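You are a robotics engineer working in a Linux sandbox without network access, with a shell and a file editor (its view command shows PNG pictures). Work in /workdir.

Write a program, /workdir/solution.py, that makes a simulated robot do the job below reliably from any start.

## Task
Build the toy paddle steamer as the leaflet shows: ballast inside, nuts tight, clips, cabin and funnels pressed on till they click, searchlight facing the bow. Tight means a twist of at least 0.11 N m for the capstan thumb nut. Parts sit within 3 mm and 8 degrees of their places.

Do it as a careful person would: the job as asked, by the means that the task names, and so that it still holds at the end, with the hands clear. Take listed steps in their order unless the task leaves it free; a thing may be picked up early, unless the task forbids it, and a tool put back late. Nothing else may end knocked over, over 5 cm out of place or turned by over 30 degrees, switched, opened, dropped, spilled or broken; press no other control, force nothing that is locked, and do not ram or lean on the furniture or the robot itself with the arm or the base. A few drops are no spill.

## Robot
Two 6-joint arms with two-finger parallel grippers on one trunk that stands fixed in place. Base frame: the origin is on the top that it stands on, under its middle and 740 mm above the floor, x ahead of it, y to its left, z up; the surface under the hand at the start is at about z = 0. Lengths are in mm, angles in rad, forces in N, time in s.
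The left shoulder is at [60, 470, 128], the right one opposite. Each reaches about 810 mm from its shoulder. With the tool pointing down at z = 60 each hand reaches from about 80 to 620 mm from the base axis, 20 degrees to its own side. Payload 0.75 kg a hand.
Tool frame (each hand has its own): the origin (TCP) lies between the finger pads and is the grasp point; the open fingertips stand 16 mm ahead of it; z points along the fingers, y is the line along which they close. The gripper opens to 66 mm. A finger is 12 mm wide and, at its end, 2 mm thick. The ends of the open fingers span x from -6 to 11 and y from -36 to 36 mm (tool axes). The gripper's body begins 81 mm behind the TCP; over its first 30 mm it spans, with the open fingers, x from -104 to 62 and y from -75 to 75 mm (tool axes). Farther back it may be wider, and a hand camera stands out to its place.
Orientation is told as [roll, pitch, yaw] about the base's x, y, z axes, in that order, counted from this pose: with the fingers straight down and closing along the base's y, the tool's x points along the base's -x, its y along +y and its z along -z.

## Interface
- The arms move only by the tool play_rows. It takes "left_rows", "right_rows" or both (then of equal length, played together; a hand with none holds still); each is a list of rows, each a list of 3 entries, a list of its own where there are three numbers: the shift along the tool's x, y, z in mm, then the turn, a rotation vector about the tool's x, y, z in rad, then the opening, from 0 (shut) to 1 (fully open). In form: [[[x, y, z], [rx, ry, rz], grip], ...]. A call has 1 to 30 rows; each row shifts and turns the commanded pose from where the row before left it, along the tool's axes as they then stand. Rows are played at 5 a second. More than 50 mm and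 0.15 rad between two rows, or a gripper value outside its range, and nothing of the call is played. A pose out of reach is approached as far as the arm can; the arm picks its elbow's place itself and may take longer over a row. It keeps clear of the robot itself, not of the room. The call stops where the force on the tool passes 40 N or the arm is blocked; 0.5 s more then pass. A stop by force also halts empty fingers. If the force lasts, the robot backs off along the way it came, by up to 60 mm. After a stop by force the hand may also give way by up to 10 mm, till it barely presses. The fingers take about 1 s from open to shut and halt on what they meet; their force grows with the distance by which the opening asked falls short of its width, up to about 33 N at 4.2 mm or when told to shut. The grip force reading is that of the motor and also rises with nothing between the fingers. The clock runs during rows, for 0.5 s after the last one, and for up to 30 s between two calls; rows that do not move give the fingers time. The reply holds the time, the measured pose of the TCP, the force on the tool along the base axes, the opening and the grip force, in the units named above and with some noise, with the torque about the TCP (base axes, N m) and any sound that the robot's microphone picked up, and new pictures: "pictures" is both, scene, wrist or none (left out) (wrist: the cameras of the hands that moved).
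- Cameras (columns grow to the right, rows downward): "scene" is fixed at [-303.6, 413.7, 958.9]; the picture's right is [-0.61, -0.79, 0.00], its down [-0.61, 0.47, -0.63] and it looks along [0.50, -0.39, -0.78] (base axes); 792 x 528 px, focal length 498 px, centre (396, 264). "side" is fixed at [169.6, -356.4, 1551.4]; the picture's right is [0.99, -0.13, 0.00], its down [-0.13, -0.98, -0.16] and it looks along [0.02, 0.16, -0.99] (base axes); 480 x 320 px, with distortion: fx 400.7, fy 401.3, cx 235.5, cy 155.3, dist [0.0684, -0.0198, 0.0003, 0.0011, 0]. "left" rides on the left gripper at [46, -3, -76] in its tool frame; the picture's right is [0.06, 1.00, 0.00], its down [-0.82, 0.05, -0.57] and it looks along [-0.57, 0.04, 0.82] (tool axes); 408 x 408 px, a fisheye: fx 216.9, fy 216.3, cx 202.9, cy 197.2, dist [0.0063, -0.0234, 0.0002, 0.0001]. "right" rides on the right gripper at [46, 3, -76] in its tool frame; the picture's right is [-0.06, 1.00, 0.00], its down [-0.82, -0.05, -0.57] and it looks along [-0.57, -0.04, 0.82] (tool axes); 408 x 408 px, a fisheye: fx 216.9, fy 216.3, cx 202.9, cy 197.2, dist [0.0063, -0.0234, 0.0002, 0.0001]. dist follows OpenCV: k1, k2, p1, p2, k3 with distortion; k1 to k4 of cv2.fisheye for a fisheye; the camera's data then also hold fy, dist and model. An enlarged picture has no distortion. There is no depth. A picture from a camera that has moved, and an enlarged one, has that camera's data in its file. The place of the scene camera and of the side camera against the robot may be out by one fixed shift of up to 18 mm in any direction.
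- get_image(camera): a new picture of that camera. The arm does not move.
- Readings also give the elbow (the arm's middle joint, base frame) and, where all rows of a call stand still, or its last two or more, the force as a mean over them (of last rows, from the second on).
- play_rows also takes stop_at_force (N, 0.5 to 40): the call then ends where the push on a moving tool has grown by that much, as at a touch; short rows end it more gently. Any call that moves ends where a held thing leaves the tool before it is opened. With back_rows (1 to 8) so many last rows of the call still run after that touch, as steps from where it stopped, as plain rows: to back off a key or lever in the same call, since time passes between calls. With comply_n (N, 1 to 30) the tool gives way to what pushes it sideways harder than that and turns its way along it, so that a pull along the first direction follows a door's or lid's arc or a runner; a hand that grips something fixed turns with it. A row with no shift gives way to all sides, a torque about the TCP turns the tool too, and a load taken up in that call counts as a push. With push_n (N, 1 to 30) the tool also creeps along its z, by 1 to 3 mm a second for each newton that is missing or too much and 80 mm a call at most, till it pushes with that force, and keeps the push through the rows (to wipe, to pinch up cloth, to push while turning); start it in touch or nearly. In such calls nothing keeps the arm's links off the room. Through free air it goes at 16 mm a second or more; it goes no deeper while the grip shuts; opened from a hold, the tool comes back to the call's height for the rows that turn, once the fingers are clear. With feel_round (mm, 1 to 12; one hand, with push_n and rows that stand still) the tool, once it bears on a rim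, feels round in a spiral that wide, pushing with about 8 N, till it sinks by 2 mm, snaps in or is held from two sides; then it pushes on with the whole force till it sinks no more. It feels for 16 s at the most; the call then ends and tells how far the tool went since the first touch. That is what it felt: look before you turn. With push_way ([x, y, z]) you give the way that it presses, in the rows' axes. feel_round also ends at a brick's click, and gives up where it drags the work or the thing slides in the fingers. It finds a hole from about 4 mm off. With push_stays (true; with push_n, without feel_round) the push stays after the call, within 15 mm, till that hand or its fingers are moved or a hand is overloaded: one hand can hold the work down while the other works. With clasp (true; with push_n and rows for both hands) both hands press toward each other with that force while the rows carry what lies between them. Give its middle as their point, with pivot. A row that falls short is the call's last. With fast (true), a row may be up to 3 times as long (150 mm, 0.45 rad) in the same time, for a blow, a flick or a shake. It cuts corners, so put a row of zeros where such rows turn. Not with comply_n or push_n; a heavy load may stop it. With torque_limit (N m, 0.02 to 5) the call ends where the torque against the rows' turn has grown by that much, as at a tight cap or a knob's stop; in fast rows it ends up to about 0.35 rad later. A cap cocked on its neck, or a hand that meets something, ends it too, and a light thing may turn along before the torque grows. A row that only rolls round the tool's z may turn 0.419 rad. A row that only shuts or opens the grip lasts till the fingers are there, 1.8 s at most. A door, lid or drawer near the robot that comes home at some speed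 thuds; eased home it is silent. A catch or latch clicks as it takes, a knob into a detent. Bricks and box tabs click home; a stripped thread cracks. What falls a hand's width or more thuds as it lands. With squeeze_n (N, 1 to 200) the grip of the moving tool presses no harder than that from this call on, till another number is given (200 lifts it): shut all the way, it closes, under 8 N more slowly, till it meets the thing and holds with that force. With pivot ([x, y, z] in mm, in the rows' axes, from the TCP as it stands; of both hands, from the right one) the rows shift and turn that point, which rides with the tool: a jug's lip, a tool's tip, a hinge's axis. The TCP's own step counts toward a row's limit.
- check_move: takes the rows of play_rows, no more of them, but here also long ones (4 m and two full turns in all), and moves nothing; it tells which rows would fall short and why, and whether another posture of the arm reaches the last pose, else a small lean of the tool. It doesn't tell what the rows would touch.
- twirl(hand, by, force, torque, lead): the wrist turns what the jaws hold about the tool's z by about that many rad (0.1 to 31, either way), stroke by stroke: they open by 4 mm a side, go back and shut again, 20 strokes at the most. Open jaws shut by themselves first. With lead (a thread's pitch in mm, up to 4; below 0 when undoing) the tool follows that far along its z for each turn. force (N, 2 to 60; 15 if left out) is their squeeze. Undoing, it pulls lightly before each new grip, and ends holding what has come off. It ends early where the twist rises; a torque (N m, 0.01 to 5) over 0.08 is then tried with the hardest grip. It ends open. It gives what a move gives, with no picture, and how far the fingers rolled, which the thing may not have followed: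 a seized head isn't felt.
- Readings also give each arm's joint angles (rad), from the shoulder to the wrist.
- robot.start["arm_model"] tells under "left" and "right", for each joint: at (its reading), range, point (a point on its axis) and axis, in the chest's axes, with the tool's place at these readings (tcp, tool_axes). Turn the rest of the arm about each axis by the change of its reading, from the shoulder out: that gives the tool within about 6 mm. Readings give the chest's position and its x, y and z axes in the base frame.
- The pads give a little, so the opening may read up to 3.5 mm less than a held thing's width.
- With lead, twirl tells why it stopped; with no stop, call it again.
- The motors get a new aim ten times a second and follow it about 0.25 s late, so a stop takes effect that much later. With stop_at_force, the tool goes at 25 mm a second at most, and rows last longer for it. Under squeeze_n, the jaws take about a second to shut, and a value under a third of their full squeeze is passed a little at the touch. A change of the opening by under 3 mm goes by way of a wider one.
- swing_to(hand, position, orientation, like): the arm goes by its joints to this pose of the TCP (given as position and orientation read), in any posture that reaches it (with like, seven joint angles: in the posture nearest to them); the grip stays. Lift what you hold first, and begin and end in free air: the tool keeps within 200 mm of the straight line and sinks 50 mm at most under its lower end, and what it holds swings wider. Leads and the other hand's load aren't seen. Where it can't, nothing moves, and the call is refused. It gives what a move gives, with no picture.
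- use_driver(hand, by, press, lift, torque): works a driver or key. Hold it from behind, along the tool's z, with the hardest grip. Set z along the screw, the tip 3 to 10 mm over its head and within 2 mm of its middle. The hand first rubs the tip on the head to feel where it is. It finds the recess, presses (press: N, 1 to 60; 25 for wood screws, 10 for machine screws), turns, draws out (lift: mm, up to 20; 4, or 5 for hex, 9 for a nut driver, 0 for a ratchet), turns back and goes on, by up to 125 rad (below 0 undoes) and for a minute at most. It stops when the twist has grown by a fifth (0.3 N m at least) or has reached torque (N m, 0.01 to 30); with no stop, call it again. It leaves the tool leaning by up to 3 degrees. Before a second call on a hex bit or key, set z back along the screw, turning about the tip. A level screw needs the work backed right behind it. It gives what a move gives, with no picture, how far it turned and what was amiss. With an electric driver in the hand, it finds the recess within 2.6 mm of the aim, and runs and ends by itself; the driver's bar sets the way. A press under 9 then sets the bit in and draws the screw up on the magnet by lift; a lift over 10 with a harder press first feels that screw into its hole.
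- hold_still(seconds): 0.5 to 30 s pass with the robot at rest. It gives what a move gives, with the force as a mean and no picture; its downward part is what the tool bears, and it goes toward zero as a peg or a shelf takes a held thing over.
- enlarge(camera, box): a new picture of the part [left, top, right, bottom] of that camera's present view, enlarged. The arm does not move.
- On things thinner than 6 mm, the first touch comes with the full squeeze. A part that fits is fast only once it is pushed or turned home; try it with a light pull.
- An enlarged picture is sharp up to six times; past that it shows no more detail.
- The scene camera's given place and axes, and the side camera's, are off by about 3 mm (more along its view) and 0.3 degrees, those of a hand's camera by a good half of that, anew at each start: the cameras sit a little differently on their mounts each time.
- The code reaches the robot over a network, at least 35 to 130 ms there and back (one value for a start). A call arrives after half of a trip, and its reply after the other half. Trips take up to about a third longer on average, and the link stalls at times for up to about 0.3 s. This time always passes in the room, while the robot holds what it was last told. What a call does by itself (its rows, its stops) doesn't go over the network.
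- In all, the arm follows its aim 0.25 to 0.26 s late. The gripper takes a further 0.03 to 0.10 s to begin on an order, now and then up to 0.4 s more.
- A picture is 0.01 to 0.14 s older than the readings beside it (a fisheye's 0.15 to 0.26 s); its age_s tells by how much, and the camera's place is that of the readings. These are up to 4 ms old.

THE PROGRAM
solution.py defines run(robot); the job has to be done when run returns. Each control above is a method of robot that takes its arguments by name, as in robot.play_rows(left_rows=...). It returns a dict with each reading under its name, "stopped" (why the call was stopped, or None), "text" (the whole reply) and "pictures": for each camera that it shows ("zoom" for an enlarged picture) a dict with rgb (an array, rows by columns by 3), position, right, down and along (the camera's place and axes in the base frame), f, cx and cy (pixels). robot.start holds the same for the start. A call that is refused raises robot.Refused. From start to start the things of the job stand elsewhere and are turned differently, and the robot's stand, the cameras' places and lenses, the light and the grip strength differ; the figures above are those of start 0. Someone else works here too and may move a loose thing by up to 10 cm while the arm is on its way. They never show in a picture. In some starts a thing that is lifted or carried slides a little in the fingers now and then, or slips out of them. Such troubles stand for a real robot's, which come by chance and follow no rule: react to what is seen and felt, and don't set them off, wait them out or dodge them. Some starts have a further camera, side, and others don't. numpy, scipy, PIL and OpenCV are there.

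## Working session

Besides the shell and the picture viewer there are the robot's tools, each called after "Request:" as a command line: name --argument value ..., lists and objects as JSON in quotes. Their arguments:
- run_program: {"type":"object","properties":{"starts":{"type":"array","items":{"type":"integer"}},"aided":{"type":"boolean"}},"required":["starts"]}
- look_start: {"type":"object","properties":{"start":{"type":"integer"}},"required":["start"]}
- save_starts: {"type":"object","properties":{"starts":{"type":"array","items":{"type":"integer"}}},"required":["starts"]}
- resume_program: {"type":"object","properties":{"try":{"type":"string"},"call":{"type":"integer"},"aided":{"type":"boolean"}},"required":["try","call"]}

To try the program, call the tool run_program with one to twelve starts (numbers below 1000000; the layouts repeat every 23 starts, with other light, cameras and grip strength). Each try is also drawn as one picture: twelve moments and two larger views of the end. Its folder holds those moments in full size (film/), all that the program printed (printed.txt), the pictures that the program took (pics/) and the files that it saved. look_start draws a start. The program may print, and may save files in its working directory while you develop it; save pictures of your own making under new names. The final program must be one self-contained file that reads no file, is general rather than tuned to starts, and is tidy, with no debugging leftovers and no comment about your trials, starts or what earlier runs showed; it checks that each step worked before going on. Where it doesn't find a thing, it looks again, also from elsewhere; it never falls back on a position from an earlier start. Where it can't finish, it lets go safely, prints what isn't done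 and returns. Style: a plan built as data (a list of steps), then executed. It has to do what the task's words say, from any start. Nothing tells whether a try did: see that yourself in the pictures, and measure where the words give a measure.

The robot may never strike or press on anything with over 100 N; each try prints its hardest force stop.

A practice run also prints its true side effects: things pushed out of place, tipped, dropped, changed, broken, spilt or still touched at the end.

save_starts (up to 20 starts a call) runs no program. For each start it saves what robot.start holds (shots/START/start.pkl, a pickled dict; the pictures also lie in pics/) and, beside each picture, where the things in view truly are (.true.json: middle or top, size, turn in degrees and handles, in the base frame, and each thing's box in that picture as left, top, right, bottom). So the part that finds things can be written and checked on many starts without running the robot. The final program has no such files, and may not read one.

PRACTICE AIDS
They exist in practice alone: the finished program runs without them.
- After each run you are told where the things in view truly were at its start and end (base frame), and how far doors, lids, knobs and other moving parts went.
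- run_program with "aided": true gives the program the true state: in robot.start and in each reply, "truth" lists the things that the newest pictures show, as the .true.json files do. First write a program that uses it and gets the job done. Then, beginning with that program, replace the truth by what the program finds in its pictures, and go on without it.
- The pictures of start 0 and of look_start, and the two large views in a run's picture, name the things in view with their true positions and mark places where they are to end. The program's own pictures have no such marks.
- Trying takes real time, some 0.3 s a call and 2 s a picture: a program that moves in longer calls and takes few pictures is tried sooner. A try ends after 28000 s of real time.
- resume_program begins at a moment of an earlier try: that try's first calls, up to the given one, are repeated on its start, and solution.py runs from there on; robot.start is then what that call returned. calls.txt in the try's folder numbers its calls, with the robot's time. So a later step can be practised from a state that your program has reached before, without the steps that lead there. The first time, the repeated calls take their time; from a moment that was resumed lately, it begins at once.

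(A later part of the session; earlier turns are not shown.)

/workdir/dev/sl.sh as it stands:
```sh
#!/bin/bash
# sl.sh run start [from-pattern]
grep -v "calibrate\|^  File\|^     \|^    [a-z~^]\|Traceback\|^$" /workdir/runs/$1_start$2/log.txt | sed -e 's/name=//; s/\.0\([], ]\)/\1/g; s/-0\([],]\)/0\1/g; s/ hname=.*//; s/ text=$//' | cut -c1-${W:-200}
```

Request:
run_program --starts '[9,11,12,14,15,16,17,18]'

```text
start 9: the program ran to its end; ended at 1781 s after 1108 calls; force stops 0; side effects: none; picture: runs/023_start9/film.png
truly, at the start (base frame, mm): toy boat hull middle [325.0, 75.0, 29.0], turned -90.0 degrees; ballast weight middle [540.0, 363.0, 8.0], turned -121.0 degrees; paddle wheel middle [324.0, 502.0, 33.0], turned -7.0 degrees; boat deck middle [440.0, 413.0, 15.0], turned -90.0 degrees; life ring middle [250.0, -167.0, 15.0], turned -90.0 degrees; life ring middle [250.0, -231.0, 15.0], turned -90.0 degrees; wheelhouse middle [594.0, -342.0, 14.0], turned -76.0 degrees; wheelhouse roof middle [241.0, -302.0, 15.0], turned -17.0 degrees; searchlight middle [225.0, -89.0, 16.0], turned -133.0 degrees; funnel crown middle [228.0, 64.0, 7.0], turned 138.0 degrees; funnel crown middle [485.0, -239.0, 11.0], turned 128.0 degrees; mast middle [390.0, -359.0, 56.0], turned -90.0 degrees; lookout basket middle [145.0, -59.0, 7.0], turned -75.0 degrees; pennant middle [151.0, -210.0, 9.0], turned -178.0 degrees; bearing clip middle [185.0, 165.0, 8.0], turned 171.0 degrees; bearing clip middle [341.0, 397.0, 12.0], turned -80.0 degrees
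truly, at the end (base frame, mm): toy boat hull middle [323.0, 78.0, 29.0], turned -91.0 degrees; ballast weight middle [323.0, 62.0, 16.0], turned -91.0 degrees; paddle wheel middle [325.0, 213.0, 36.0], turned -91.0 degrees; boat deck middle [323.0, 38.0, 51.0], turned -91.0 degrees; life ring middle [359.0, 147.0, 48.0], turned 67.0 degrees; life ring middle [290.0, 148.0, 48.0], turned 66.0 degrees; wheelhouse middle [324.0, 95.0, 92.0], turned 90.0 degrees; wheelhouse roof middle [324.0, 94.0, 111.0], turned 180.0 degrees; searchlight middle [324.0, 94.0, 127.0], turned -92.0 degrees; funnel crown middle [340.0, 31.0, 151.0], turned 52.0 degrees; funnel crown middle [306.0, 31.0, 151.0], turned -38.0 degrees; mast middle [322.0, -69.0, 96.0], turned -60.0 degrees; lookout basket middle [322.0, -69.0, 101.0], turned -102.0 degrees; pennant middle [322.0, -57.0, 134.0], turned -91.0 degrees; bearing clip middle [278.0, 213.0, 40.0], turned -89.0 degrees; bearing clip middle [372.0, 212.0, 40.0], turned -90.0 degrees
done; unheard 0 snaps 7 pops 2
cpu 64 mem 273

start 11: the program ran to its end; ended at 1726 s after 1155 calls; force stops 0; side effects: none; picture: runs/023_start11/film.png
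truly, at the start (base frame, mm): toy boat hull middle [317.0, -86.0, 29.0], turned -92.0 degrees; ballast weight middle [430.0, -40.0, 8.0], turned -87.0 degrees; paddle wheel middle [173.0, 337.0, 29.0], turned -69.0 degrees; boat deck middle [440.0, 263.0, 15.0], turned -90.0 degrees; life ring middle [250.0, -317.0, 15.0], turned -90.0 degrees; life ring middle [250.0, -381.0, 15.0], turned -90.0 degrees; wheelhouse middle [356.0, -611.0, 14.0], turned 108.0 degrees; wheelhouse roof middle [597.0, -502.0, 11.0], turned 79.0 degrees; searchlight middle [587.0, -328.0, 16.0], turned -149.0 degrees; funnel crown middle [292.0, -384.0, 11.0], turned -113.0 degrees; funnel crown middle [169.0, -178.0, 7.0], turned 45.0 degrees; mast middle [390.0, -509.0, 56.0], turned -90.0 degrees; lookout basket middle [277.0, -516.0, 11.0], turned 109.0 degrees; pennant middle [175.0, -362.0, 9.0], turned 89.0 degrees; bearing clip middle [151.0, 139.0, 8.0], turned -134.0 degrees; bearing clip middle [487.0, 29.0, 8.0], turned 129.0 degrees
truly, at the end (base frame, mm): toy boat hull middle [308.0, -75.0, 29.0], turned -94.0 degrees; ballast weight middle [307.0, -90.0, 16.0], turned -94.0 degrees; paddle wheel middle [318.0, 60.0, 36.0], turned 86.0 degrees; boat deck middle [306.0, -115.0, 51.0], turned -94.0 degrees; life ring middle [348.0, -8.0, 48.0], turned -67.0 degrees; life ring middle [278.0, -3.0, 48.0], turned -27.0 degrees; wheelhouse middle [309.0, -58.0, 92.0], turned 177.0 degrees; wheelhouse roof middle [309.0, -57.0, 111.0], turned 177.0 degrees; searchlight middle [309.0, -57.0, 127.0], turned -94.0 degrees; funnel crown middle [288.0, -120.0, 151.0], turned -132.0 degrees; funnel crown middle [322.0, -122.0, 151.0], turned 34.0 degrees; mast middle [299.0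, -221.0, 96.0], turned -43.0 degrees; lookout basket middle [299.0, -221.0, 101.0], turned -162.0 degrees; pennant middle [300.0, -209.0, 134.0], turned -95.0 degrees; bearing clip middle [365.0, 56.0, 40.0], turned -93.0 degrees; bearing clip middle [271.0, 63.0, 40.0], turned 86.0 degrees
done; unheard 0 snaps 6 pops 1
cpu 60 mem 246

start 12: the program ran to its end; ended at 2651 s after 1649 calls; force stops 3, the hardest at 47 N; side effects: none; picture: runs/023_start12/film.png
truly, at the start (base frame, mm): toy boat hull middle [316.0, 88.0, 29.0], turned -91.0 degrees; ballast weight middle [168.0, 67.0, 8.0], turned 84.0 degrees; paddle wheel middle [115.0, 181.0, 29.0], turned 77.0 degrees; boat deck middle [440.0, 413.0, 15.0], turned -90.0 degrees; life ring middle [250.0, -167.0, 15.0], turned -90.0 degrees; life ring middle [250.0, -231.0, 15.0], turned -90.0 degrees; wheelhouse middle [670.0, -279.0, 14.0], turned -99.0 degrees; wheelhouse roof middle [435.0, -306.0, 15.0], turned -91.0 degrees; searchlight middle [317.0, -382.0, 20.0], turned 60.0 degrees; funnel crown middle [408.0, 74.0, 7.0], turned -67.0 degrees; funnel crown middle [162.0, -26.0, 7.0], turned -43.0 degrees; mast middle [390.0, -359.0, 56.0], turned -90.0 degrees; lookout basket middle [129.0, -154.0, 7.0], turned 146.0 degrees; pennant middle [418.0, -81.0, 9.0], turned 113.0 degrees; bearing clip middle [171.0, 350.0, 8.0], turned 11.0 degrees; bearing clip middle [479.0, 113.0, 8.0], turned -169.0 degrees
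truly, at the end (base frame, mm): toy boat hull middle [295.0, 89.0, 29.0], turned -119.0 degrees; ballast weight middle [288.0, 76.0, 16.0], turned 61.0 degrees; paddle wheel middle [362.0, 206.0, 36.0], turned 61.0 degrees; boat deck middle [276.0, 56.0, 51.0], turned -120.0 degrees; life ring middle [360.0, 133.0, 48.0], turned 31.0 degrees; life ring middle [300.0, 167.0, 48.0], turned 105.0 degrees; wheelhouse middle [670.0, -279.0, 14.0], turned -99.0 degrees; wheelhouse roof middle [435.0, -306.0, 15.0], turned -91.0 degrees; searchlight middle [317.0, -382.0, 20.0], turned 60.0 degrees; funnel crown middle [408.0, 74.0, 7.0], turned -67.0 degrees; funnel crown middle [162.0, -26.0, 7.0], turned -43.0 degrees; mast middle [390.0, -359.0, 56.0], turned -90.0 degrees; lookout basket middle [129.0, -154.0, 7.0], turned 146.0 degrees; pennant middle [419.0, -76.0, 9.0], turned 117.0 degrees; bearing clip middle [320.0, 230.0, 40.0], turned 63.0 degrees; bearing clip middle [402.0, 184.0, 40.0], turned -117.0 degrees
FAILED Trouble('the port funnel cannot be brought to its place (no funnel has been found)') (2347, 'do')
cpu 135 mem 299

start 14: the program ran to its end; ended at 1662 s after 1164 calls; force stops 0; side effects: none; picture: runs/023_start14/film.png
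truly, at the start (base frame, mm): toy boat hull middle [317.0, -65.0, 29.0], turned -87.0 degrees; ballast weight middle [455.0, 11.0, 8.0], turned 22.0 degrees; paddle wheel middle [307.0, 274.0, 33.0], turned 5.0 degrees; boat deck middle [440.0, 263.0, 15.0], turned -90.0 degrees; life ring middle [250.0, -317.0, 15.0], turned -90.0 degrees; life ring middle [250.0, -381.0, 15.0], turned -90.0 degrees; wheelhouse middle [605.0, -344.0, 14.0], turned 159.0 degrees; wheelhouse roof middle [175.0, -558.0, 11.0], turned -107.0 degrees; searchlight middle [247.0, -435.0, 20.0], turned 141.0 degrees; funnel crown middle [115.0, -36.0, 7.0], turned -20.0 degrees; funnel crown middle [328.0, -457.0, 13.0], turned -155.0 degrees; mast middle [390.0, -509.0, 56.0], turned -90.0 degrees; lookout basket middle [138.0, -275.0, 7.0], turned -76.0 degrees; pennant middle [290.0, -592.0, 9.0], turned -57.0 degrees; bearing clip middle [207.0, 218.0, 11.0], turned 37.0 degrees; bearing clip middle [326.0, 463.0, 8.0], turned -4.0 degrees
truly, at the end (base frame, mm): toy boat hull middle [314.0, -68.0, 29.0], turned -91.0 degrees; ballast weight middle [313.0, -83.0, 16.0], turned 89.0 degrees; paddle wheel middle [317.0, 68.0, 36.0], turned -91.0 degrees; boat deck middle [314.0, -107.0, 51.0], turned -91.0 degrees; life ring middle [280.0, 2.0, 48.0], turned -46.0 degrees; life ring middle [349.0, 2.0, 48.0], turned 155.0 degrees; wheelhouse middle [314.0, -50.0, 92.0], turned 89.0 degrees; wheelhouse roof middle [315.0, -50.0, 111.0], turned -1.0 degrees; searchlight middle [314.0, -51.0, 127.0], turned -91.0 degrees; funnel crown middle [331.0, -114.0, 151.0], turned 22.0 degrees; funnel crown middle [296.0, -114.0, 151.0], turned -114.0 degrees; mast middle [313.0, -213.0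, 96.0], turned -30.0 degrees; lookout basket middle [312.0, -214.0, 101.0], turned -132.0 degrees; pennant middle [313.0, -201.0, 134.0], turned -91.0 degrees; bearing clip middle [363.0, 67.0, 40.0], turned 91.0 degrees; bearing clip middle [269.0, 68.0, 40.0], turned 92.0 degrees
done; unheard 0 snaps 7 pops 2
cpu 65 mem 232

start 15: the program ran to its end; ended at 1716 s after 1084 calls; force stops 0; side effects: none; picture: runs/023_start15/film.png
truly, at the start (base frame, mm): toy boat hull middle [327.0, 86.0, 29.0], turned -89.0 degrees; ballast weight middle [350.0, 358.0, 12.0], turned -90.0 degrees; paddle wheel middle [41.0, 290.0, 29.0], turned 141.0 degrees; boat deck middle [440.0, 413.0, 15.0], turned -90.0 degrees; life ring middle [250.0, -167.0, 15.0], turned -90.0 degrees; life ring middle [250.0, -231.0, 15.0], turned -90.0 degrees; wheelhouse middle [338.0, -431.0, 14.0], turned -103.0 degrees; wheelhouse roof middle [628.0, -214.0, 11.0], turned -35.0 degrees; searchlight middle [307.0, -181.0, 20.0], turned -35.0 degrees; funnel crown middle [513.0, -453.0, 7.0], turned 64.0 degrees; funnel crown middle [173.0, -389.0, 7.0], turned 167.0 degrees; mast middle [390.0, -359.0, 56.0], turned -90.0 degrees; lookout basket middle [135.0, -250.0, 7.0], turned -147.0 degrees; pennant middle [463.0, -360.0, 13.0], turned 118.0 degrees; bearing clip middle [191.0, 135.0, 8.0], turned 53.0 degrees; bearing clip middle [432.0, 140.0, 8.0], turned -170.0 degrees
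truly, at the end (base frame, mm): toy boat hull middle [329.0, 96.0, 29.0], turned -89.0 degrees; ballast weight middle [330.0, 82.0, 16.0], turned -90.0 degrees; paddle wheel middle [328.0, 232.0, 36.0], turned 91.0 degrees; boat deck middle [330.0, 57.0, 51.0], turned -89.0 degrees; life ring middle [363.0, 166.0, 48.0], turned 60.0 degrees; life ring middle [293.0, 166.0, 48.0], turned 121.0 degrees; wheelhouse middle [328.0, 114.0, 92.0], turned -89.0 degrees; wheelhouse roof middle [328.0, 114.0, 111.0], turned -179.0 degrees; searchlight middle [327.0, 114.0, 127.0], turned -88.0 degrees; funnel crown middle [346.0, 50.0, 151.0], turned -67.0 degrees; funnel crown middle [312.0, 50.0, 151.0], turned 7.0 degrees; mast middle [331.0, -50.0, 96.0], turned -36.0 degrees; lookout basket middle [331.0, -50.0, 101.0], turned -112.0 degrees; pennant middle [331.0, -38.0, 134.0], turned -93.0 degrees; bearing clip middle [375.0, 232.0, 40.0], turned 93.0 degrees; bearing clip middle [281.0, 231.0, 40.0], turned -88.0 degrees
done; unheard 0 snaps 7 pops 2
cpu 57 mem 256

start 16: the program ran to its end; ended at 1829 s after 1263 calls; force stops 0; side effects: none; picture: runs/023_start16/film.png
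truly, at the start (base frame, mm): toy boat hull middle [285.0, 56.0, 29.0], turned -90.0 degrees; ballast weight middle [302.0, 412.0, 12.0], turned 94.0 degrees; paddle wheel middle [100.0, 214.0, 29.0], turned 129.0 degrees; boat deck middle [390.0, 413.0, 15.0], turned -90.0 degrees; life ring middle [200.0, -167.0, 15.0], turned -90.0 degrees; life ring middle [200.0, -231.0, 15.0], turned -90.0 degrees; wheelhouse middle [423.0, 88.0, 14.0], turned 11.0 degrees; wheelhouse roof middle [466.0, -459.0, 11.0], turned -179.0 degrees; searchlight middle [234.0, -378.0, 20.0], turned -28.0 degrees; funnel crown middle [372.0, -323.0, 11.0], turned 172.0 degrees; funnel crown middle [373.0, -75.0, 7.0], turned 120.0 degrees; mast middle [340.0, -359.0, 56.0], turned -90.0 degrees; lookout basket middle [307.0, -370.0, 11.0], turned 85.0 degrees; pennant middle [315.0, -327.0, 13.0], turned 169.0 degrees; bearing clip middle [192.0, 227.0, 8.0], turned -132.0 degrees; bearing clip middle [270.0, 500.0, 12.0], turned 91.0 degrees
truly, at the end (base frame, mm): toy boat hull middle [271.0, 50.0, 29.0], turned -93.0 degrees; ballast weight middle [270.0, 35.0, 16.0], turned -94.0 degrees; paddle wheel middle [279.0, 184.0, 36.0], turned 86.0 degrees; boat deck middle [269.0, 10.0, 51.0], turned -94.0 degrees; life ring middle [310.0, 117.0, 48.0], turned 46.0 degrees; life ring middle [241.0, 121.0, 48.0], turned 110.0 degrees; wheelhouse middle [272.0, 68.0, 92.0], turned -4.0 degrees; wheelhouse roof middle [273.0, 68.0, 111.0], turned 87.0 degrees; searchlight middle [273.0, 68.0, 127.0], turned -94.0 degrees; funnel crown middle [251.0, 5.0, 151.0], turned -71.0 degrees; funnel crown middle [285.0, 2.0, 151.0], turned 124.0 degrees; mast middle [262.0, -96.0, 96.0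], turned -46.0 degrees; lookout basket middle [262.0, -96.0, 101.0], turned 70.0 degrees; pennant middle [263.0, -84.0, 134.0], turned -95.0 degrees; bearing clip middle [326.0, 181.0, 40.0], turned -92.0 degrees; bearing clip middle [232.0, 187.0, 40.0], turned 89.0 degrees
done; unheard 0 snaps 8 pops 3
cpu 77 mem 225

start 17: the program ran to its end; ended at 1575 s after 1049 calls; force stops 0; side effects: none; picture: runs/023_start17/film.png
truly, at the start (base frame, mm): toy boat hull middle [277.0, 36.0, 29.0], turned -94.0 degrees; ballast weight middle [112.0, 140.0, 8.0], turned -51.0 degrees; paddle wheel middle [257.0, 453.0, 33.0], turned -85.0 degrees; boat deck middle [416.0, 391.0, 15.0], turned -85.0 degrees; life ring middle [250.0, -217.0, 15.0], turned -90.0 degrees; life ring middle [250.0, -281.0, 15.0], turned -90.0 degrees; wheelhouse middle [372.0, -349.0, 18.0], turned 21.0 degrees; wheelhouse roof middle [491.0, -511.0, 11.0], turned 118.0 degrees; searchlight middle [170.0, -160.0, 16.0], turned 156.0 degrees; funnel crown middle [303.0, -278.0, 14.0], turned 101.0 degrees; funnel crown middle [542.0, -206.0, 7.0], turned -117.0 degrees; mast middle [390.0, -409.0, 56.0], turned -90.0 degrees; lookout basket middle [454.0, -418.0, 11.0], turned -165.0 degrees; pennant middle [241.0, -350.0, 13.0], turned -31.0 degrees; bearing clip middle [540.0, 382.0, 8.0], turned 109.0 degrees; bearing clip middle [218.0, 335.0, 12.0], turned -85.0 degrees
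truly, at the end (base frame, mm): toy boat hull middle [270.0, 25.0, 29.0], turned -101.0 degrees; ballast weight middle [267.0, 11.0, 16.0], turned -101.0 degrees; paddle wheel middle [296.0, 158.0, 36.0], turned -101.0 degrees; boat deck middle [263.0, -14.0, 51.0], turned -101.0 degrees; life ring middle [318.0, 86.0, 48.0], turned 124.0 degrees; life ring middle [250.0, 100.0, 48.0], turned 119.0 degrees; wheelhouse middle [274.0, 43.0, 92.0], turned 169.0 degrees; wheelhouse roof middle [274.0, 43.0, 111.0], turned -101.0 degrees; searchlight middle [274.0, 43.0, 127.0], turned -103.0 degrees; funnel crown middle [278.0, -24.0, 151.0], turned 174.0 degrees; funnel crown middle [244.0, -17.0, 151.0], turned -94.0 degrees; mast middle [241.0, -118.0, 96.0], turned -40.0 degrees; lookout basket middle [241.0, -119.0, 101.0], turned -104.0 degrees; pennant middle [243.0, -107.0, 134.0], turned -101.0 degrees; bearing clip middle [343.0, 148.0, 40.0], turned 81.0 degrees; bearing clip middle [251.0, 167.0, 40.0], turned -99.0 degrees
done; unheard 0 snaps 6 pops 1
cpu 60 mem 263

start 18: the program ran to its end; ended at 3224 s after 2128 calls; force stops 0; side effects: none; picture: runs/023_start18/film.png
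truly, at the start (base frame, mm): toy boat hull middle [350.0, 21.0, 29.0], turned -87.0 degrees; ballast weight middle [342.0, 421.0, 12.0], turned -79.0 degrees; paddle wheel middle [102.0, 271.0, 29.0], turned -165.0 degrees; boat deck middle [440.0, 363.0, 15.0], turned -90.0 degrees; life ring middle [250.0, -217.0, 15.0], turned -90.0 degrees; life ring middle [250.0, -281.0, 15.0], turned -90.0 degrees; wheelhouse middle [486.0, -128.0, 14.0], turned -68.0 degrees; wheelhouse roof middle [558.0, -302.0, 11.0], turned -37.0 degrees; funnel crown middle [450.0, -70.0, 7.0], turned 107.0 degrees; funnel crown middle [190.0, -13.0, 7.0], turned 66.0 degrees; mast middle [390.0, -409.0, 56.0], turned -90.0 degrees; lookout basket middle [93.0, -212.0, 7.0], turned 46.0 degrees; pennant middle [160.0, -313.0, 9.0], turned 22.0 degrees; bearing clip middle [464.0, 173.0, 8.0], turned -31.0 degrees; bearing clip middle [445.0, 95.0, 8.0], turned -74.0 degrees; capstan thumb nut middle [274.0, 444.0, 18.0], turned -46.0 degrees
truly, at the end (base frame, mm): toy boat hull middle [349.0, 12.0, 29.0], turned -89.0 degrees; ballast weight middle [349.0, -3.0, 16.0], turned -89.0 degrees; paddle wheel middle [346.0, 147.0, 36.0], turned -89.0 degrees; boat deck middle [350.0, -28.0, 51.0], turned -89.0 degrees; life ring middle [382.0, 82.0, 48.0], turned 79.0 degrees; life ring middle [312.0, 80.0, 48.0], turned 134.0 degrees; wheelhouse middle [349.0, 29.0, 92.0], turned 92.0 degrees; wheelhouse roof middle [349.0, 29.0, 111.0], turned 2.0 degrees; searchlight middle [349.0, 29.0, 127.0], turned -88.0 degrees; funnel crown middle [333.0, -35.0, 151.0], turned -37.0 degrees; funnel crown middle [367.0, -34.0, 151.0], turned 21.0 degrees; mast middle [352.0, -134.0, 96.0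], turned -58.0 degrees; lookout basket middle [352.0, -135.0, 101.0], turned 3.0 degrees; pennant middle [386.0, -103.0, 48.0], turned -153.0 degrees; bearing clip middle [299.0, 146.0, 40.0], turned 93.0 degrees; bearing clip middle [393.0, 148.0, 40.0], turned -87.0 degrees
FAILED Trouble('the pennant cannot be brought to its place (no pennant has been found)') (2347, 'do')
cpu 109 mem 238
```

```bash
cd /workdir && tar czf bak/src_024.tgz src dev && python3 dev/st.py 023 step=0,1,2,3,4,5,6 | cut -c1-260
```

```text
0 paddle wheel
   11 L6/30 |t2:0.4 (0.8,2.0,-10) S[0.82 0.4 3.9 1]
   12 L0/0 |t3:0.4 (0.7,0.5,-10) S[0.81 0.9 3.9 2]
   14 L0/0 |t5:0.4 (-1.1,-1.7,-8) S[0.81 0.6 3.7 3]
   15 L0/0 |t3:0.4 (-0.1,0.7,-10) S[0.84 0.5 3.6 1]
   16 L0/0 |t4:0.4 (-0.1,0.1,-10) S[0.78 1.1 3.5 1]
   17 L0/0 |t2:0.2 (-0.1,0.3,-11) S[0.81 0.5 3.5 2]
   18 L0/0 !Missing('the paddle wheel is not where it was L0/0 L0/0 |t4:0.5 (0.3,-1.4,-8) S[0.81 0.9 3.2 0]
    9 L0/0 |t3:0.4 (-0.2,-2.7,-10) S[0.77 0.7 3.5 1]
1 ballast
   11 R1/0 |t5:0.1 (0.4,0.3,-0) p4.4 p3.8 |t4:0.5 (0.6,0.0,-1) p3.3 p3.2 |t3:0.5 (-0.3,-0.1,0) p4.3 p4.1 |t0:0.3 (0.6,1.3,1) p4.7 p4.5 |t2:0.4 (0.8,-1.9,1) p6.2 p6.1 |t2:0.3 (2.3,-0.3,0) p5.1 p4.9 |t5:0.6 (-0.7,-0.2,0) p4.6 p4.4 !Trouble('the ballast does not 
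   12 L3/0 L1/0 |t4:0.3 (0.1,0.3,-3) S[0.97 0.7 3.5 7]
   14 R3/-20 |t6:0.6 (-0.5,0.3,-4) S[0.95 0.3 -0.5 2]
   15 L31/-30 |t6:0.6 (0.9,1.2,-2) S[0.96 0.9 -0.4 3]
   16 L29/-30 |t9:0.2 (0.2,-0.5,-2) S[0.97 0.8 0.8 2]
   17 L1/0 |t4:0.3 (1.6,0.9,-2) S[0.98 0.6 0.7 2]
   18 L1/0 |t5:0.3 (1.0,0.9,-2) S[0.96 0.3 1.1 3]
    9 L2/0 |t2:0.4 (0.1,1.3,-4) S[0.95 1.0 1.6 3]
2 port clip
   11 L0/0 |t1:0.4 (-1.2,0.9,-10) SNAP p-0.3 S[0.97 0.4 1.6 4]
   12 L0/0 L0/0 L0/0 L1/0 |t7:0.2 (-1.3,0.5,-10) SNAP p0.0 S[0.96 0.4 2.1 5]
   14 L0/0 L0/0 |t3:0.5 (-0.6,1.1,-9) SNAP p-0.7 S[0.96 0.4 1.7 5]
   15 L0/0 |t4:0.3 (-1.1,1.2,-10) SNAP p-0.5 S[0.96 0.5 1.3 3]
   16 L0/0 |t9:0.9 (-0.6,-0.3,-8) SNAP p-0.4 S[0.98 0.5 1.5 2]
   17 L0/0 !Missing('the clip is not where it was') L0/0 |t7:0.5 (0.2,-0.1,-8) SNAP p0.1 S[0.97 0.4 1.8 4]
   18 L0/0 |t3:0.2 (0.2,0.1,-9) SNAP p0.3 S[0.96 0.5 1.6 4]
    9 L0/0 |t1:0.3 (-0.3,0.1,-7) SNAP p-2.4 S[0.97 0.5 0.8 1]
3 starboard clip
   11 R4/20 |t1:0.4 (-0.5,-0.3,-8) SNAP p-0.5 POP SNAP S[0.98 0.4 1.1 1]
   12 L0/0 L1/10 L1/10 L0/0 |t5:0.5 (-0.7,-0.9,-9) SNAP p-1.0 S[0.95 0.8 1.6 4]
   14 L0/0 |t5:0.6 (-1.3,0.2,-9) SNAP p-0.4 S[0.94 0.8 1.9 4]
   15 L0/0 |t2:0.1 (-0.8,0.5,-8) p0.8 SNAP p-0.3 S[0.96 0.8 2.0 4]
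   16 L0/0 |t4:0.5 (-0.8,0.7,-11) SNAP p-0.3 S[0.95 0.9 1.6 5]
   17 L0/0 |t6:0.2 (1.3,0.5,-10) SNAP p-0.3 S[0.95 0.8 1.5 5]
   18 L0/0 |t4:0.4 (-1.8,1.9,-9) SNAP p-0.5 S[0.96 0.7 1.4 5]
    9 L0/0 |t2:0.1 (-1.0,0.9,-10) SNAP p0.0 S[0.92 0.8 1.6 3]
4 deck
   11 L5/30 st3.1[-1.8,0.2] |t3:0.5 (0.3,-0.0,-6) p0.9 S[0.89 0.7 -0.7 1]
   12 L0/0 st5.5[-0.3,-0.0] |t9:0.5 (-1.4,-1.8,2) (-1.0,-2.3,1) (-1.6,-3.6,2) st4.8[-0.5,-0.1] |t2:0.4 (-0.5,-0.9,1) (-0.1,-0.8,-2) (0.2,-1.1,-4) st4.9[-0.6,-0.0] |t2:0.4 (-0.3,-0.6,-12) p1.0 S[0.85 1.0 -0.0 1]
   14 L4/20 L2/20 st2.5[-3.0,-1.4] st1.5[1.1,0.7] st1.5[-5.1,-0.4] st1.6[-3.0,7.7] st1.6[-1.1,-1.8] FB st3.0[-1.2,3.7] |t2:0.3 (-0.7,-0.5,-7) (0.4,-0.4,-9) (0.5,-1.1,-11) st2.9[-0.7,-1.5] |t2:0.4 (0.7,1.1,-6) (0.3,0.8,-9) (0.5,1.1,-10) st2.5[-1.9,0.1] st1.0[2.
   15 L0/0 st5.0[-0.6,-0.1] |t4:0.2 (2.7,1.5,-12) p3.2 p2.4 S[0.86 1.4 -0.1 1]
   16 L0/0 st4.9[-0.9,0.3] |t3:0.4 (0.1,-0.2,-8) p1.4 S[0.85 1.7 0.1 1]
   17 L21/0 L25/0 st4.5[-1.0,-1.6] |t0:0.2 (1.2,0.1,-10) p2.1 S[0.90 0.8 -0.6 1]
   18 L1/10 st4.7[-1.2,-0.6] |t3:0.3 (-0.7,-0.1,-7) p2.3 S[0.83 2.0 -0.1 2]
    9 L0/0 st5.1[-1.3,0.1] |t2:0.5 (0.9,0.5,-8) p3.3 p0.8 S[0.80 2.1 -0.6 2]
5 port life ring
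   11 R0/0 |t2:0.4 (1.1,0.8,3) (1.4,0.2,-0) (-2.0,-0.3,-2) |t9:1.3 (-1.4,-0.6,-11) S[0.98 0.5 0.5 2]
   12 L6/30 |t4:0.5 (-0.7,-0.8,-9) p3.0 S[1.02 0.3 -1.9 4]
   14 R1/10 |t9:1.5 (-2.0,0.7,-5) p6.7 p6.4 S[0.98 0.8 -0.8 3]
   15 L5/30 |t3:0.2 (-1.3,-0.9,-10) S[0.99 0.2 -2.4 6]
   16 L5/30 |t5:0.5 (-0.3,0.6,-8) p3.6 p3.4 S[0.99 0.1 -1.1 4]
   17 R3/20 |t3:0.4 (-0.3,-0.0,1) (-0.1,0.9,-3) (2.4,2.0,-5) p1.9 S[0.99 0.3 -0.2 5]
   18 R6/30 |t8:0.6 (-2.1,0.6,1) (-1.8,-0.1,-7) p5.2 p5.2 S[0.99 0.7 -0.5 5]
    9 L6/30 |t7:0.1 (0.2,-0.0,-8) p2.3 S[0.97 0.3 -2.8 5]
6 starboard life ring
   11 R0/0 |t3:0.2 (1.1,-0.8,1) (-0.2,-0.1,-9) S[1.01 0.7 -0.2 2]
   12 R5/30 |t4:0.3 (-0.6,0.6,3) (-0.6,1.4,1) (0.9,0.4,-3) |t9:1.0 (-1.1,0.8,-0) (-0.3,0.1,-4) p3.5 p3.0 S[1.00 0.6 -0.4 3]
   14 R0/0 |t5:0.4 (-1.1,0.8,-10) S[0.99 0.1 -1.3 2]
   15 R6/30 |t3:0.5 (0.0,0.2,-6) p5.2 p5.2 S[0.99 0.5 -0.8 5]
   16 R3/20 |t4:0.4 (-0.6,0.0,-9) S[1.00 0.8 -0.0 2]
   17 R2/10 |t6:0.4 (0.2,-0.3,-5) p5.1 p3.8 S[0.99 0.2 -0.3 3]
   18 R3/20 |t3:0.3 (-1.4,-0.1,-5) p3.2 p3.1 S[0.97 0.4 -0.1 3]
    9 R5/30 |t2:0.4 (0.4,0.2,-6) p5.8 p5.5 S[1.00 0.8 0.3 2]
```

```bash
cd /workdir && python3 dev/st.py 023 step=7,8,9,10,11,12,13,14,15,16,17,18,19 | cut -c1-235
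```

```text
7 stern nut
   11 L0/0 |t2:0.3 (1.9,0.3,1) (0.2,0.6,-4) (0.0,0.9,-6) p7.4 T[0.02, 0.08, 0.16, 0.18, 0.2] S[0.97 0.6 -0.5 3]
   12 L0/0 |t0:0.3 (-0.1,-0.7,-2) (-0.2,-0.6,-9) p5.0 T[0.1, 0.1, 0.18, 0.2, 0.25] S[0.91 0.6 -3.8 11]
   14 L0/0 |t1:0.2 (2.9,0.3,1) (4.5,0.1,0) (4.7,1.3,0) |t3:0.4 (1.1,-0.3,-0) (1.1,-0.4,-8) p5.9 T[0.07, 0.3, 0.35, 0.31] S[0.96 0.2 -1.1 5]
   15 L0/0 |t2:0.4 (-0.3,-0.2,-6) p7.7 T[0.05, 0.1, 0.2, 0.27, 0.3] S[0.98 0.2 -1.1 1]
   16 L0/0 !Missing('the nut is not where it was') L0/0 |t4:0.4 (-2.5,-1.0,-6) p8.1 T[0.25, 0.25, 0.1, 0.15, 0.36] S[0.96 0.6 -1.1 2]
   17 L0/0 |t4:0.4 (-1.9,-1.0,-8) p5.6 T[0.05, 0.04, 0.2, 0.22, 0.28] S[0.98 1.0 -1.0 1]
   18 L0/0 |t5:0.3 (-0.7,0.0,-7) p7.0 T[0.32, 0.44, 0.39] S[0.90 1.6 -4.3 13]
    9 L0/0 |t6:0.1 (0.8,-0.4,-5) p6.6 T[0.24, 0.15, 0.17, 0.32] S[0.88 1.8 -4.1 14]
8 bow nut
   11 L8/0> R0/0 |t2:0.2 (1.0,-0.4,1) (2.8,-0.7,-0) (2.9,-0.7,0) |t6:0.4 (1.4,0.4,1) (4.2,1.1,1) (3.6,0.4,1) |t1:0.4 (-1.5,-0.4,-7) p6.5 T[0.3, 0.36, 0.38] S[0.90 0.6 -1.9 10]
   12 L0/0 |t1:0.3 (-0.1,0.3,-7) p6.2 T[0.37, 0.38, 0.39] S[0.92 0.5 -2.8 10]
   14 L8/0> R0/0 |t5:0.4 (1.9,0.5,0) (1.2,0.7,-7) p6.4 T[0.26, 0.3, 0.35] S[0.87 1.1 -2.6 12]
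   15 L0/0 |t4:0.3 (-0.9,-0.1,-6) p9.4 T[0.06, 0.1, 0.16, 0.19, 0.27] S[0.98 0.5 -0.8 2]
   16 !Trouble('there is no clear way for the arm') L0/0 |t6:0.6 (0.9,-0.6,1) (0.2,-0.3,0) (-1.7,-0.8,-1) |t6:0.6 (1.6,-1.1,1) (1.6,-0.7,-0) (3.3,-1.7,1) |t0:0.4 (0.1,-0.3,-1) (0.7,0.0,-2) (0.2,0.2,-2) |t2:0.5 (1.0,-0.7,-0) (1.2,-0.2,-
   17 L13/30> R0/0 |t9:1.5 (-0.9,0.9,-7) p7.0 T[0.36, 0.44, 0.4] S[0.89 1.1 -1.9 9]
   18 L8/0> R0/0 |t4:0.5 (2.2,-0.4,1) (3.9,-0.4,1) (5.5,0.7,1) |t4:0.3 (0.1,0.2,-0) (-0.8,0.5,-7) p6.5 T[0.01, 0.09, 0.18, 0.2, 0.18] S[0.89 1.1 -2.6 10]
    9 L1/0 |t6:0.3 (-0.5,0.5,-1) (-0.6,0.4,-7) p6.5 T[0.11, 0.15, 0.21, 0.27, 0.17] S[0.95 0.8 -0.5 3]
9 cabin
   11 R1/0 R18/-10 |t3:0.5 (-0.8,-0.9,-5) SNAP p0.2 S[0.86 0.1 0.2 0]
   12 R2/10 |t7:0.1 (0.1,0.4,-8) p-0.3 SNAP p-1.6 S[0.87 0.2 0.7 1]
   14 R0/0 R0/0 |t1:0.3 (0.8,-0.2,-9) SNAP p-1.0 S[0.86 0.2 0.3 1]
   15 R9/0> L0/0 |t7:0.1 (0.3,0.6,-7) p0.3 SNAP p-1.6 S[0.91 0.2 0.7 1]
   16 R4/-10 |t6:0.2 (2.1,-0.1,-6) SNAP p0.8 S[0.88 0.1 -0.1 0]
   17 R0/0 |t3:0.4 (-0.0,-0.2,-8) p2.2 SNAP p0.4 S[0.89 0.0 -0.0 1]
   18 R1/-10 |t9:0.9 (-0.4,0.8,-7) SNAP p0.4 S[0.83 0.1 -0.1 0]
    9 L6/-30 |t5:0.2 (-0.9,-1.0,-10) SNAP p-1.4 S[0.84 0.4 0.0 1]
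10 port funnel
   11 R0/0 |t6:0.5 SNAP (0.7,-0.1,-10) p1.4 S[0.89 2.4 0.6 4]
   12 R1/10 |t0:0.2 (-0.1,0.1,-0) (0.7,0.7,-4) (0.1,0.3,-4) |t1:0.2 (0.6,-1.6,-6) p1.6 POP p1.5 p1.2 p-1.0 |t5:0.1 (-0.4,1.1,-7) p0.3 p-0.1 p-0.6 p-1.1 FB |t6:0.6 (-4.0,1.9,7) (-6.2,1.8,5) (-6.3,1.4,5) FB |t9:2.0 (-3.2,1.9,1) (-5.0,-0.
   14 R0/0 |t3:0.4 (0.0,0.3,-1) (-0.2,0.2,-8) SNAP, POP p0.7 S[0.92 0.3 -0.9 4] SNAP again:cabin9>0
   15 R2/-20 |t6:0.2 (1.2,-1.0,-1) (0.4,-0.6,-3) (-3.8,-1.8,-7) SNAP, POP p0.3 S[0.91 0.8 0.0 1] SNAP again:cabin9>0
   16 R0/0 |t9:1.6 (0.3,0.9,-5) SNAP, POP p0.3 S[0.92 0.9 -1.3 2] SNAP again:cabin9>0
   17 R0/0 |t2:0.2 (-0.1,0.5,-7) SNAP p1.4 S[0.93 0.4 -0.3 1]
   18 R0/-10 |t7:0.6 (-0.0,-0.3,-7) SNAP, POP p0.6 S[0.90 0.9 -0.8 2] SNAP again:cabin9>0
    9 R2/-20 SNAP POP |t2:0.3 (-0.5,0.0,-7) p0.2 p0.0 p-2.5 p-10.6 |t7:0.3 (2.4,-0.5,1) (0.9,1.2,-7) p2.5 p1.8 p1.0 p-7.1 |t6:0.6 (-0.7,-0.7,1) (-1.4,0.0,-9) p2.1 p1.2 p0.8 p-6.2 |t3:0.2 (1.2,3.6,-11) p0.7 p0.6 p-0.5 SNAP p-13.5 S[0.91
11 starboard funnel
   11 R0/0 |t3:0.3 (0.5,1.0,-2) (0.1,0.7,-10) SNAP p0.1 S[0.94 0.5 -0.9 2]
   14 R0/0 |t5:0.4 (1.3,0.5,-6) SNAP p0.1 S[0.93 0.5 0.7 2]
   15 R2/10 |t6:0.6 (0.8,1.2,-5) SNAP, POP p1.3 S[0.96 4.0 2.1 9] S[0.93 0.2 -1.5 1] SNAP again:cabin9>0
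   16 R0/0 |t4:0.2 (-0.2,-0.9,-6) SNAP, POP p0.0 S[0.96 0.6 -1.2 2] SNAP again:cabin9>0
   17 R0/0 |t7:0.6 (-0.3,-0.7,-11) SNAP p0.3 S[0.92 0.4 0.1 5]
   18 R0/0 |t5:0.3 (-0.2,-0.7,-10) SNAP p0.1 S[0.94 0.4 -0.8 1]
    9 R1/10 |t9:1.0 (-1.0,0.2,-9) SNAP p2.3 S[0.94 3.6 0.4 8] S[0.93 0.3 -1.0 3]
12 wheelhouse
   11 R0/0 |t2:0.4 (-0.7,0.5,-6) S[0.80 1.7 -0.0 4]
   14 R2/20 R2/20 |t4:0.5 (0.5,0.9,-3) (0.1,1.2,-4) (1.2,1.1,-4) |t3:0.4 (0.2,-0.6,-6) S[0.82 0.9 -1.5 8]
   15 R8/0> R8/0> L0/0 |t2:0.2 (-0.2,-0.3,-6) S[0.78 1.9 0.6 2]
   16 L0/0 |t2:0.5 (-0.1,-0.5,-4) (-0.6,0.0,-5) S[0.88 0.3 0.5 1]
   17 R1/-10 |t3:0.3 (-0.2,0.2,-4) p8.5 p7.2 |t9:0.7 (1.0,0.1,0) (1.2,-0.1,-7) S[0.80 1.4 -8.3 2] S[0.85 0.3 -1.0 1]
   18 R2/10 |t5:0.3 (0.3,0.4,-6) S[0.89 0.3 0.8 1]
    9 R13/-30> R13/-30> L0/0 |t2:0.2 (0.2,-0.6,-6) S[0.77 1.8 0.3 2]
13 port crown
   11 R0/0 |t2:0.5 (-0.8,0.8,-7) S[0.96 0.9 -0.8 1]
   14 R0/0 |t3:0.5 (-0.3,0.2,-6) S[0.94 0.7 -1.7 1]
   15 R2/20 |t5:0.6 (1.1,0.7,-7) S[0.97 1.9 0.4 5]
   16 R1/-10 |t1:0.2 (1.2,0.3,-1) POP (0.9,0.2,-8) S[0.96 0.2 -1.6 1] SNAP again:cabin9>0
   17 R0/0 R0/0 |t5:0.5 (0.1,-1.0,1) (-0.4,-0.3,-6) p3.4 p3.1 POP S[0.96 1.3 -1.4 2] SNAP again:cabin9>0
   18 R0/-10 |t3:0.4 POP (-0.1,-0.6,-8) S[0.95 1.0 -2.1 3] SNAP again:cabin9>0
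    9 L1/-10 |t3:0.5 POP (1.6,-0.0,-1) (1.6,-0.0,-6) S[0.94 1.0 -3.3 1] SNAP again:cabin9>0
14 starboard crown
   11 R0/0 |t2:0.3 (-0.4,0.0,-7) S[0.97 0.9 -2.4 1]
   14 R2/-10 R2/-20 |t1:0.2 POP (1.0,0.0,-7) S[0.94 1.4 -1.6 1] SNAP again:cabin9>0
   15 R5/20 |t9:0.7 (0.4,1.2,0) (0.8,0.8,-5) p2.7 S[0.96 0.2 -1.9 4]
   16 R1/-10 |t0:0.2 (-0.5,0.4,0) (-1.5,-0.3,-6) S[0.96 1.6 -2.3 1]
   17 R1/-10 |t2:0.2 (-0.5,0.5,-6) p2.1 S[0.97 1.2 -0.9 2]
   18 R1/10 |t4:0.4 (0.5,0.1,-4) (0.7,0.0,-6) S[0.94 2.6 1.2 9] S[0.96 0.5 -3.4 1]
    9 R2/10 |t3:0.5 (-0.6,0.2,-7) S[0.94 1.6 -0.2 3]
15 roof
   11 R3/-20 |t1:0.1 (-0.9,0.3,-6) S[0.87 0.9 1.1 1]
   14 R1/10 |t3:0.1 (-0.3,-0.5,-6) S[0.94 0.5 0.8 0]
   15 R11/20> L0/0 |t0:0.2 (0.8,-1.0,-6) S[0.88 1.2 2.3 1]
   16 R1/10 |t5:0.4 (0.3,-0.3,-7) S[0.95 1.5 1.3 1]
   17 R1/-10 R1/-10 |t9:1.1 (-0.1,-0.3,-3) S[0.85 1.1 0.0 2]
   18 R2/-20 |t4:0.4 (0.9,-0.3,-5) S[0.73 1.6 2.2 4]
    9 R30/-40> L0/0 |t4:0.1 (1.4,1.6,-4) S[0.87 0.9 2.3 3]
16 mast
   11 R0/0 R0/0 |t1:0.4 (-0.8,0.2,-10) p-0.0 S[0.99 0.4 1.8 1]
   14 R0/0 |t4:0.3 (-1.9,0.7,-10) p-0.3 S[0.96 0.8 1.6 2]
   15 R0/0 R0/0 |t1:0.1 (1.3,0.3,-2) (-0.1,0.4,-12) p-0.5 S[0.99 1.1 1.0 0]
   16 R0/0 R0/0 |t3:0.4 (-1.5,0.5,-9) p1.0 S[1.00 0.8 0.5 1]
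   17 R0/0 R0/0 |t3:0.2 (0.4,0.0,-10) p0.7 S[0.99 0.8 0.9 1]
   18 R0/0 |t6:0.6 (-0.5,-0.0,-9) p-0.3 S[0.98 0.7 1.0 2]
    9 R0/0 |t5:0.2 (0.7,0.1,-7) p3.0 p2.8 S[1.01 0.3 0.8 1]
17 searchlight
   11 R13/30> R0/0 |t5:0.4 (1.1,-0.1,-8) S[0.99 0.6 -0.1 0]
   14 R1/0 |t0:0.3 (-0.3,1.0,-4) (-0.5,0.9,-7) S[0.95 1.2 -0.8 1]
   15 R8/0> L0/0 |t7:0.5 (-0.5,-0.8,-5) p0.0 S[0.95 1.4 -0.0 1]
   16 R8/30 !Missing('the searchlight is not where it was' R13/30 !Missing('the searchlight is not where it was' R18/30 !Missing('the searchlight is not where it was' R18/-30> L0/0 |t2:0.5 (0.0,-0.1,-9) S[0.96 1.0 0.0 1]
   17 R4/-20 |t8:0.3 (0.3,0.2,1) (0.5,0.1,-7) p3.1 p2.9 S[0.92 1.3 -0.1 2]
   18 R10/-20> L0/0 |t6:0.4 (-0.0,-1.4,-0) (-0.3,-1.8,-8) S[0.92 1.3 -1.3 2]
    9 L1/-10 L1/-10 |t8:0.6 (-1.1,-0.2,-6) p4.6 p4.0 S[0.94 0.6 -2.1 2]
18 basket
   11 R1/0 R0/0 |t0:0.4 (0.1,0.2,-11) p1.7 S[0.95 0.9 0.1 3]
   14 R0/0 |t2:0.4 (-0.6,0.2,-9) p1.2 S[0.93 0.2 -0.6 3]
   15 R1/10 |t6:0.2 (-0.7,0.3,-8) p3.6 p3.7 S[0.97 0.8 0.7 2]
   16 R1/0 |t4:0.5 (-0.2,0.3,-6) p-0.1 S[0.95 1.1 0.1 2]
   17 R1/0 R0/0 |t3:0.2 (-1.7,-0.1,-12) p1.0 S[0.95 1.1 -1.0 4]
   18 R0/0 |t3:0.3 (-0.5,-1.3,-11) p0.3 S[0.95 0.3 -1.2 3]
    9 R0/0 |t3:0.5 (-1.0,0.6,-6) p0.7 S[0.96 0.5 -0.5 2]
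19 pennant
   11 R0/0 |t4:0.5 (-0.1,-0.4,-8) p0.7 S[0.98 0.8 -3.4 1]
   14 R0/0 |t9:0.6 (0.4,0.1,-9) p2.8 S[0.93 0.4 -4.5 2]
   15 R0/0 |t9:1.8 (2.2,-0.0,-14) p2.3 S[1.00 0.7 -3.5 4]
   16 R0/0 |t5:0.2 (0.7,-0.3,-8) p0.8 S[0.98 0.4 -3.0 1]
   17 R0/0 |t4:0.2 (0.5,1.3,-10) p0.9 S[0.99 1.1 -4.0 1]
   18 R1/10 |t3:0.3 (-3.2,-0.2,3) (-4.8,1.3,3) (-4.3,1.1,3) |t8:0.4 (-0.1,0.3,-11) p3.8 p4.9 S[0.50 3.9 5.6 5] S[0.57 2.5 -4.9 20] S[0.54 2.0 10.3 4] !Trouble('the pennant does not sit') R0/0 !Missing('the pennant is not where it was')
    9 R1/10 |t5:0.5 (-0.1,0.3,-13) p1.1 S[0.99 1.0 -4.2 1]
```

```bash
cd /workdir && W=175 dev/sl.sh 023 12 | awk '/== step 10/{p=1} p' | grep -v " boat \|mouth" | head -48
```

```text
== step 10 port funnel call 778 t 1147 cpu 60
#304 t1147 c778 plan funnel cost=1.3 lean=10 yaw=45 side=right at=[384.8,-235.75,1.15] relay=None
#305 t1155 c781 locate funnel score=0.91 moved=[0.89,0.42,1.96,0.04,0.01,0]
#306 t1158 c784 close funnel score=0.93 moved=[0.3,0.34,0.34,0,0,0.11]
#307 t1161 c786 grip funnel width=16.6 miss=[-0.04,0.74,-0.61,0,0,0] shift=[-0.31,0.31,-1.29,0,0,0.01]
#309 t1170 c790 held funnel support=[0.8,0.8] seen=259 moved=[-0.86,-1.11,-0.33,0,-0.01,0]
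#311 t1172 c792 held funnel support=[0.8,0.8] seen=262 moved=[0.31,0.1,-0.06,0,0,0.01]
#313 t1174 c793 trim tries=0 miss=[-0.22,0.11,0,0.09,0.09,0.3] above=2.35
#314 t1176 c795 dip funnel miss=[-0.07,0.14,-0.29,-0.26,0.24,-0.25]
#315 t1179 c797 dip funnel miss=[0.67,0.72,-3.68,-0.79,0.49,-0.32]
#316 t1184 c800 dip funnel miss=[0.06,0.34,-3.83,-0.51,0.65,-0.31]
#318 t1197 c806 held funnel support=[0.81,0.81] seen=266 moved=[-0.41,-0.03,0.36,0,0.01,0.01]
#320 t1201 c809 held funnel support=[0.8,0.8] seen=262 moved=[0.3,-0.37,0.09,0,0,0]
#322 t1204 c811 trim tries=1 miss=[-0.17,0.06,0,-0.06,0.29,0.04] above=5.96
#323 t1206 c813 dip funnel miss=[0.62,-1.63,-5.63,-0.67,0,0.16]
#324 t1210 c815 press newtons=8 left=1.56 force=[-6.41,-12.07,6.34] heard=
   TEXT heard: pop play_rows 816
#325 t1212 c816 press newtons=14 left=1.47 force=[-2.75,-5.1,16.47] heard=
#326 t1217 c818 press newtons=20 left=1.21 force=[1.25,1.27,26.39] heard=
#327 t1222 c820 press newtons=26 left=-0.97 force=[4.4,7.55,34.44] heard=
#329 t1230 c826 held funnel support=[0.88,0.88] seen=267 moved=[-0.21,-0.13,-3,0,-0.02,0]
#331 t1234 c828 held funnel support=[0.88,0.88] seen=267 moved=[-0.74,0.11,0.17,0,-0.01,0]
#333 t1243 c834 trim tries=5 miss=[0.05,0.09,0,0.26,0.32,-0.15] above=1.48
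#334 t1245 c836 dip funnel miss=[-0.4,1.12,-7.19,-1.21,-0.06,0.5]
#335 t1248 c838 press newtons=8 left=0.26 force=[2.39,2.37,10.42] heard=
#336 t1250 c839 press newtons=14 left=-0.05 force=[8.36,13.32,22.93] heard=
#337 t1256 c841 press newtons=20 left=-0.57 force=[1.84,2.54,25.04] heard=
#338 t1261 c843 press newtons=26 left=-1.05 force=[2.58,3.85,30.98] heard=
#340 t1283 c863 findboat support=0.64 moved=[-38.04,18.27,-3.54,0,0.02,-0.41]
#342 t1290 c866 held funnel support=[0.91,0.91] seen=268 moved=[0.68,-0.07,-0.84,0,0,-0.01]
#344 t1297 c870 held funnel support=[0.61,0.94] seen=261 moved=[-7.26,0.49,-3.41,0,-0.19,0.03]
#346 t1307 c877 trim tries=6 miss=[0.3,-0.53,0,8.48,-0.94,0.09] above=11.54
#347 t1309 c879 dip funnel miss=[-3.95,1.87,7.1,-8.34,1.4,-0.62]
#348 t1313 c881 dip funnel miss=[-6.18,1.82,5.07,-7.9,1.99,-1.19]
#349 t1318 c884 dip funnel miss=[-6.34,1.39,4.77,-7.63,2.78,-2.12]
#351 t1329 c902 findboat support=0.66 moved=[-0.28,-4.16,-0.92,0.02,-0.02,0.01]
#353 t1336 c905 held funnel support=[0.8,0.94] seen=266 moved=[-1.09,-7.08,0.52,0.08,-0.05,0.07]
#355 t1343 c909 held funnel support=[0.59,0.96] seen=267 moved=[-2.37,2.44,-4.66,0.02,-0.07,-0.03]
#357 t1359 c920 trim tries=9 miss=[1.66,-1.18,0,2.56,0.16,0.15] above=13.9
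#358 t1362 c922 dip funnel miss=[-3.16,1.88,0.67,-3.12,0.63,-0.95]
#359 t1365 c924 dip funnel miss=[-5.05,-0.65,0.07,-3.38,1.19,-1.28]
#360 t1371 c927 dip funnel miss=[-8.33,-5.12,0.26,-3.49,1.7,-1.53]
#362 t1375 c932 held funnel support=[0.51,0.93] seen=256 moved=[8.45,1.01,2.24,-0.06,0.05,0]
#364 t1381 c935 held funnel support=[0.92,0.92] seen=256 moved=[-0.38,0.67,-0.32,-0.01,0,0]
#366 t1385 c938 trim tries=2 miss=[0.07,0.47,0,0.05,-0.13,-0.29] above=5.35
#367 t1388 c940 dip funnel miss=[1.96,0.83,-1.71,-0.38,0.47,-0.03]
#368 t1391 c942 dip funnel miss=[0.54,0.84,-2.17,-0.31,1.14,-0.3]
#369 t1396 c945 dip funnel miss=[0,2.38,-1.97,-0.09,1.17,-0.81]
```

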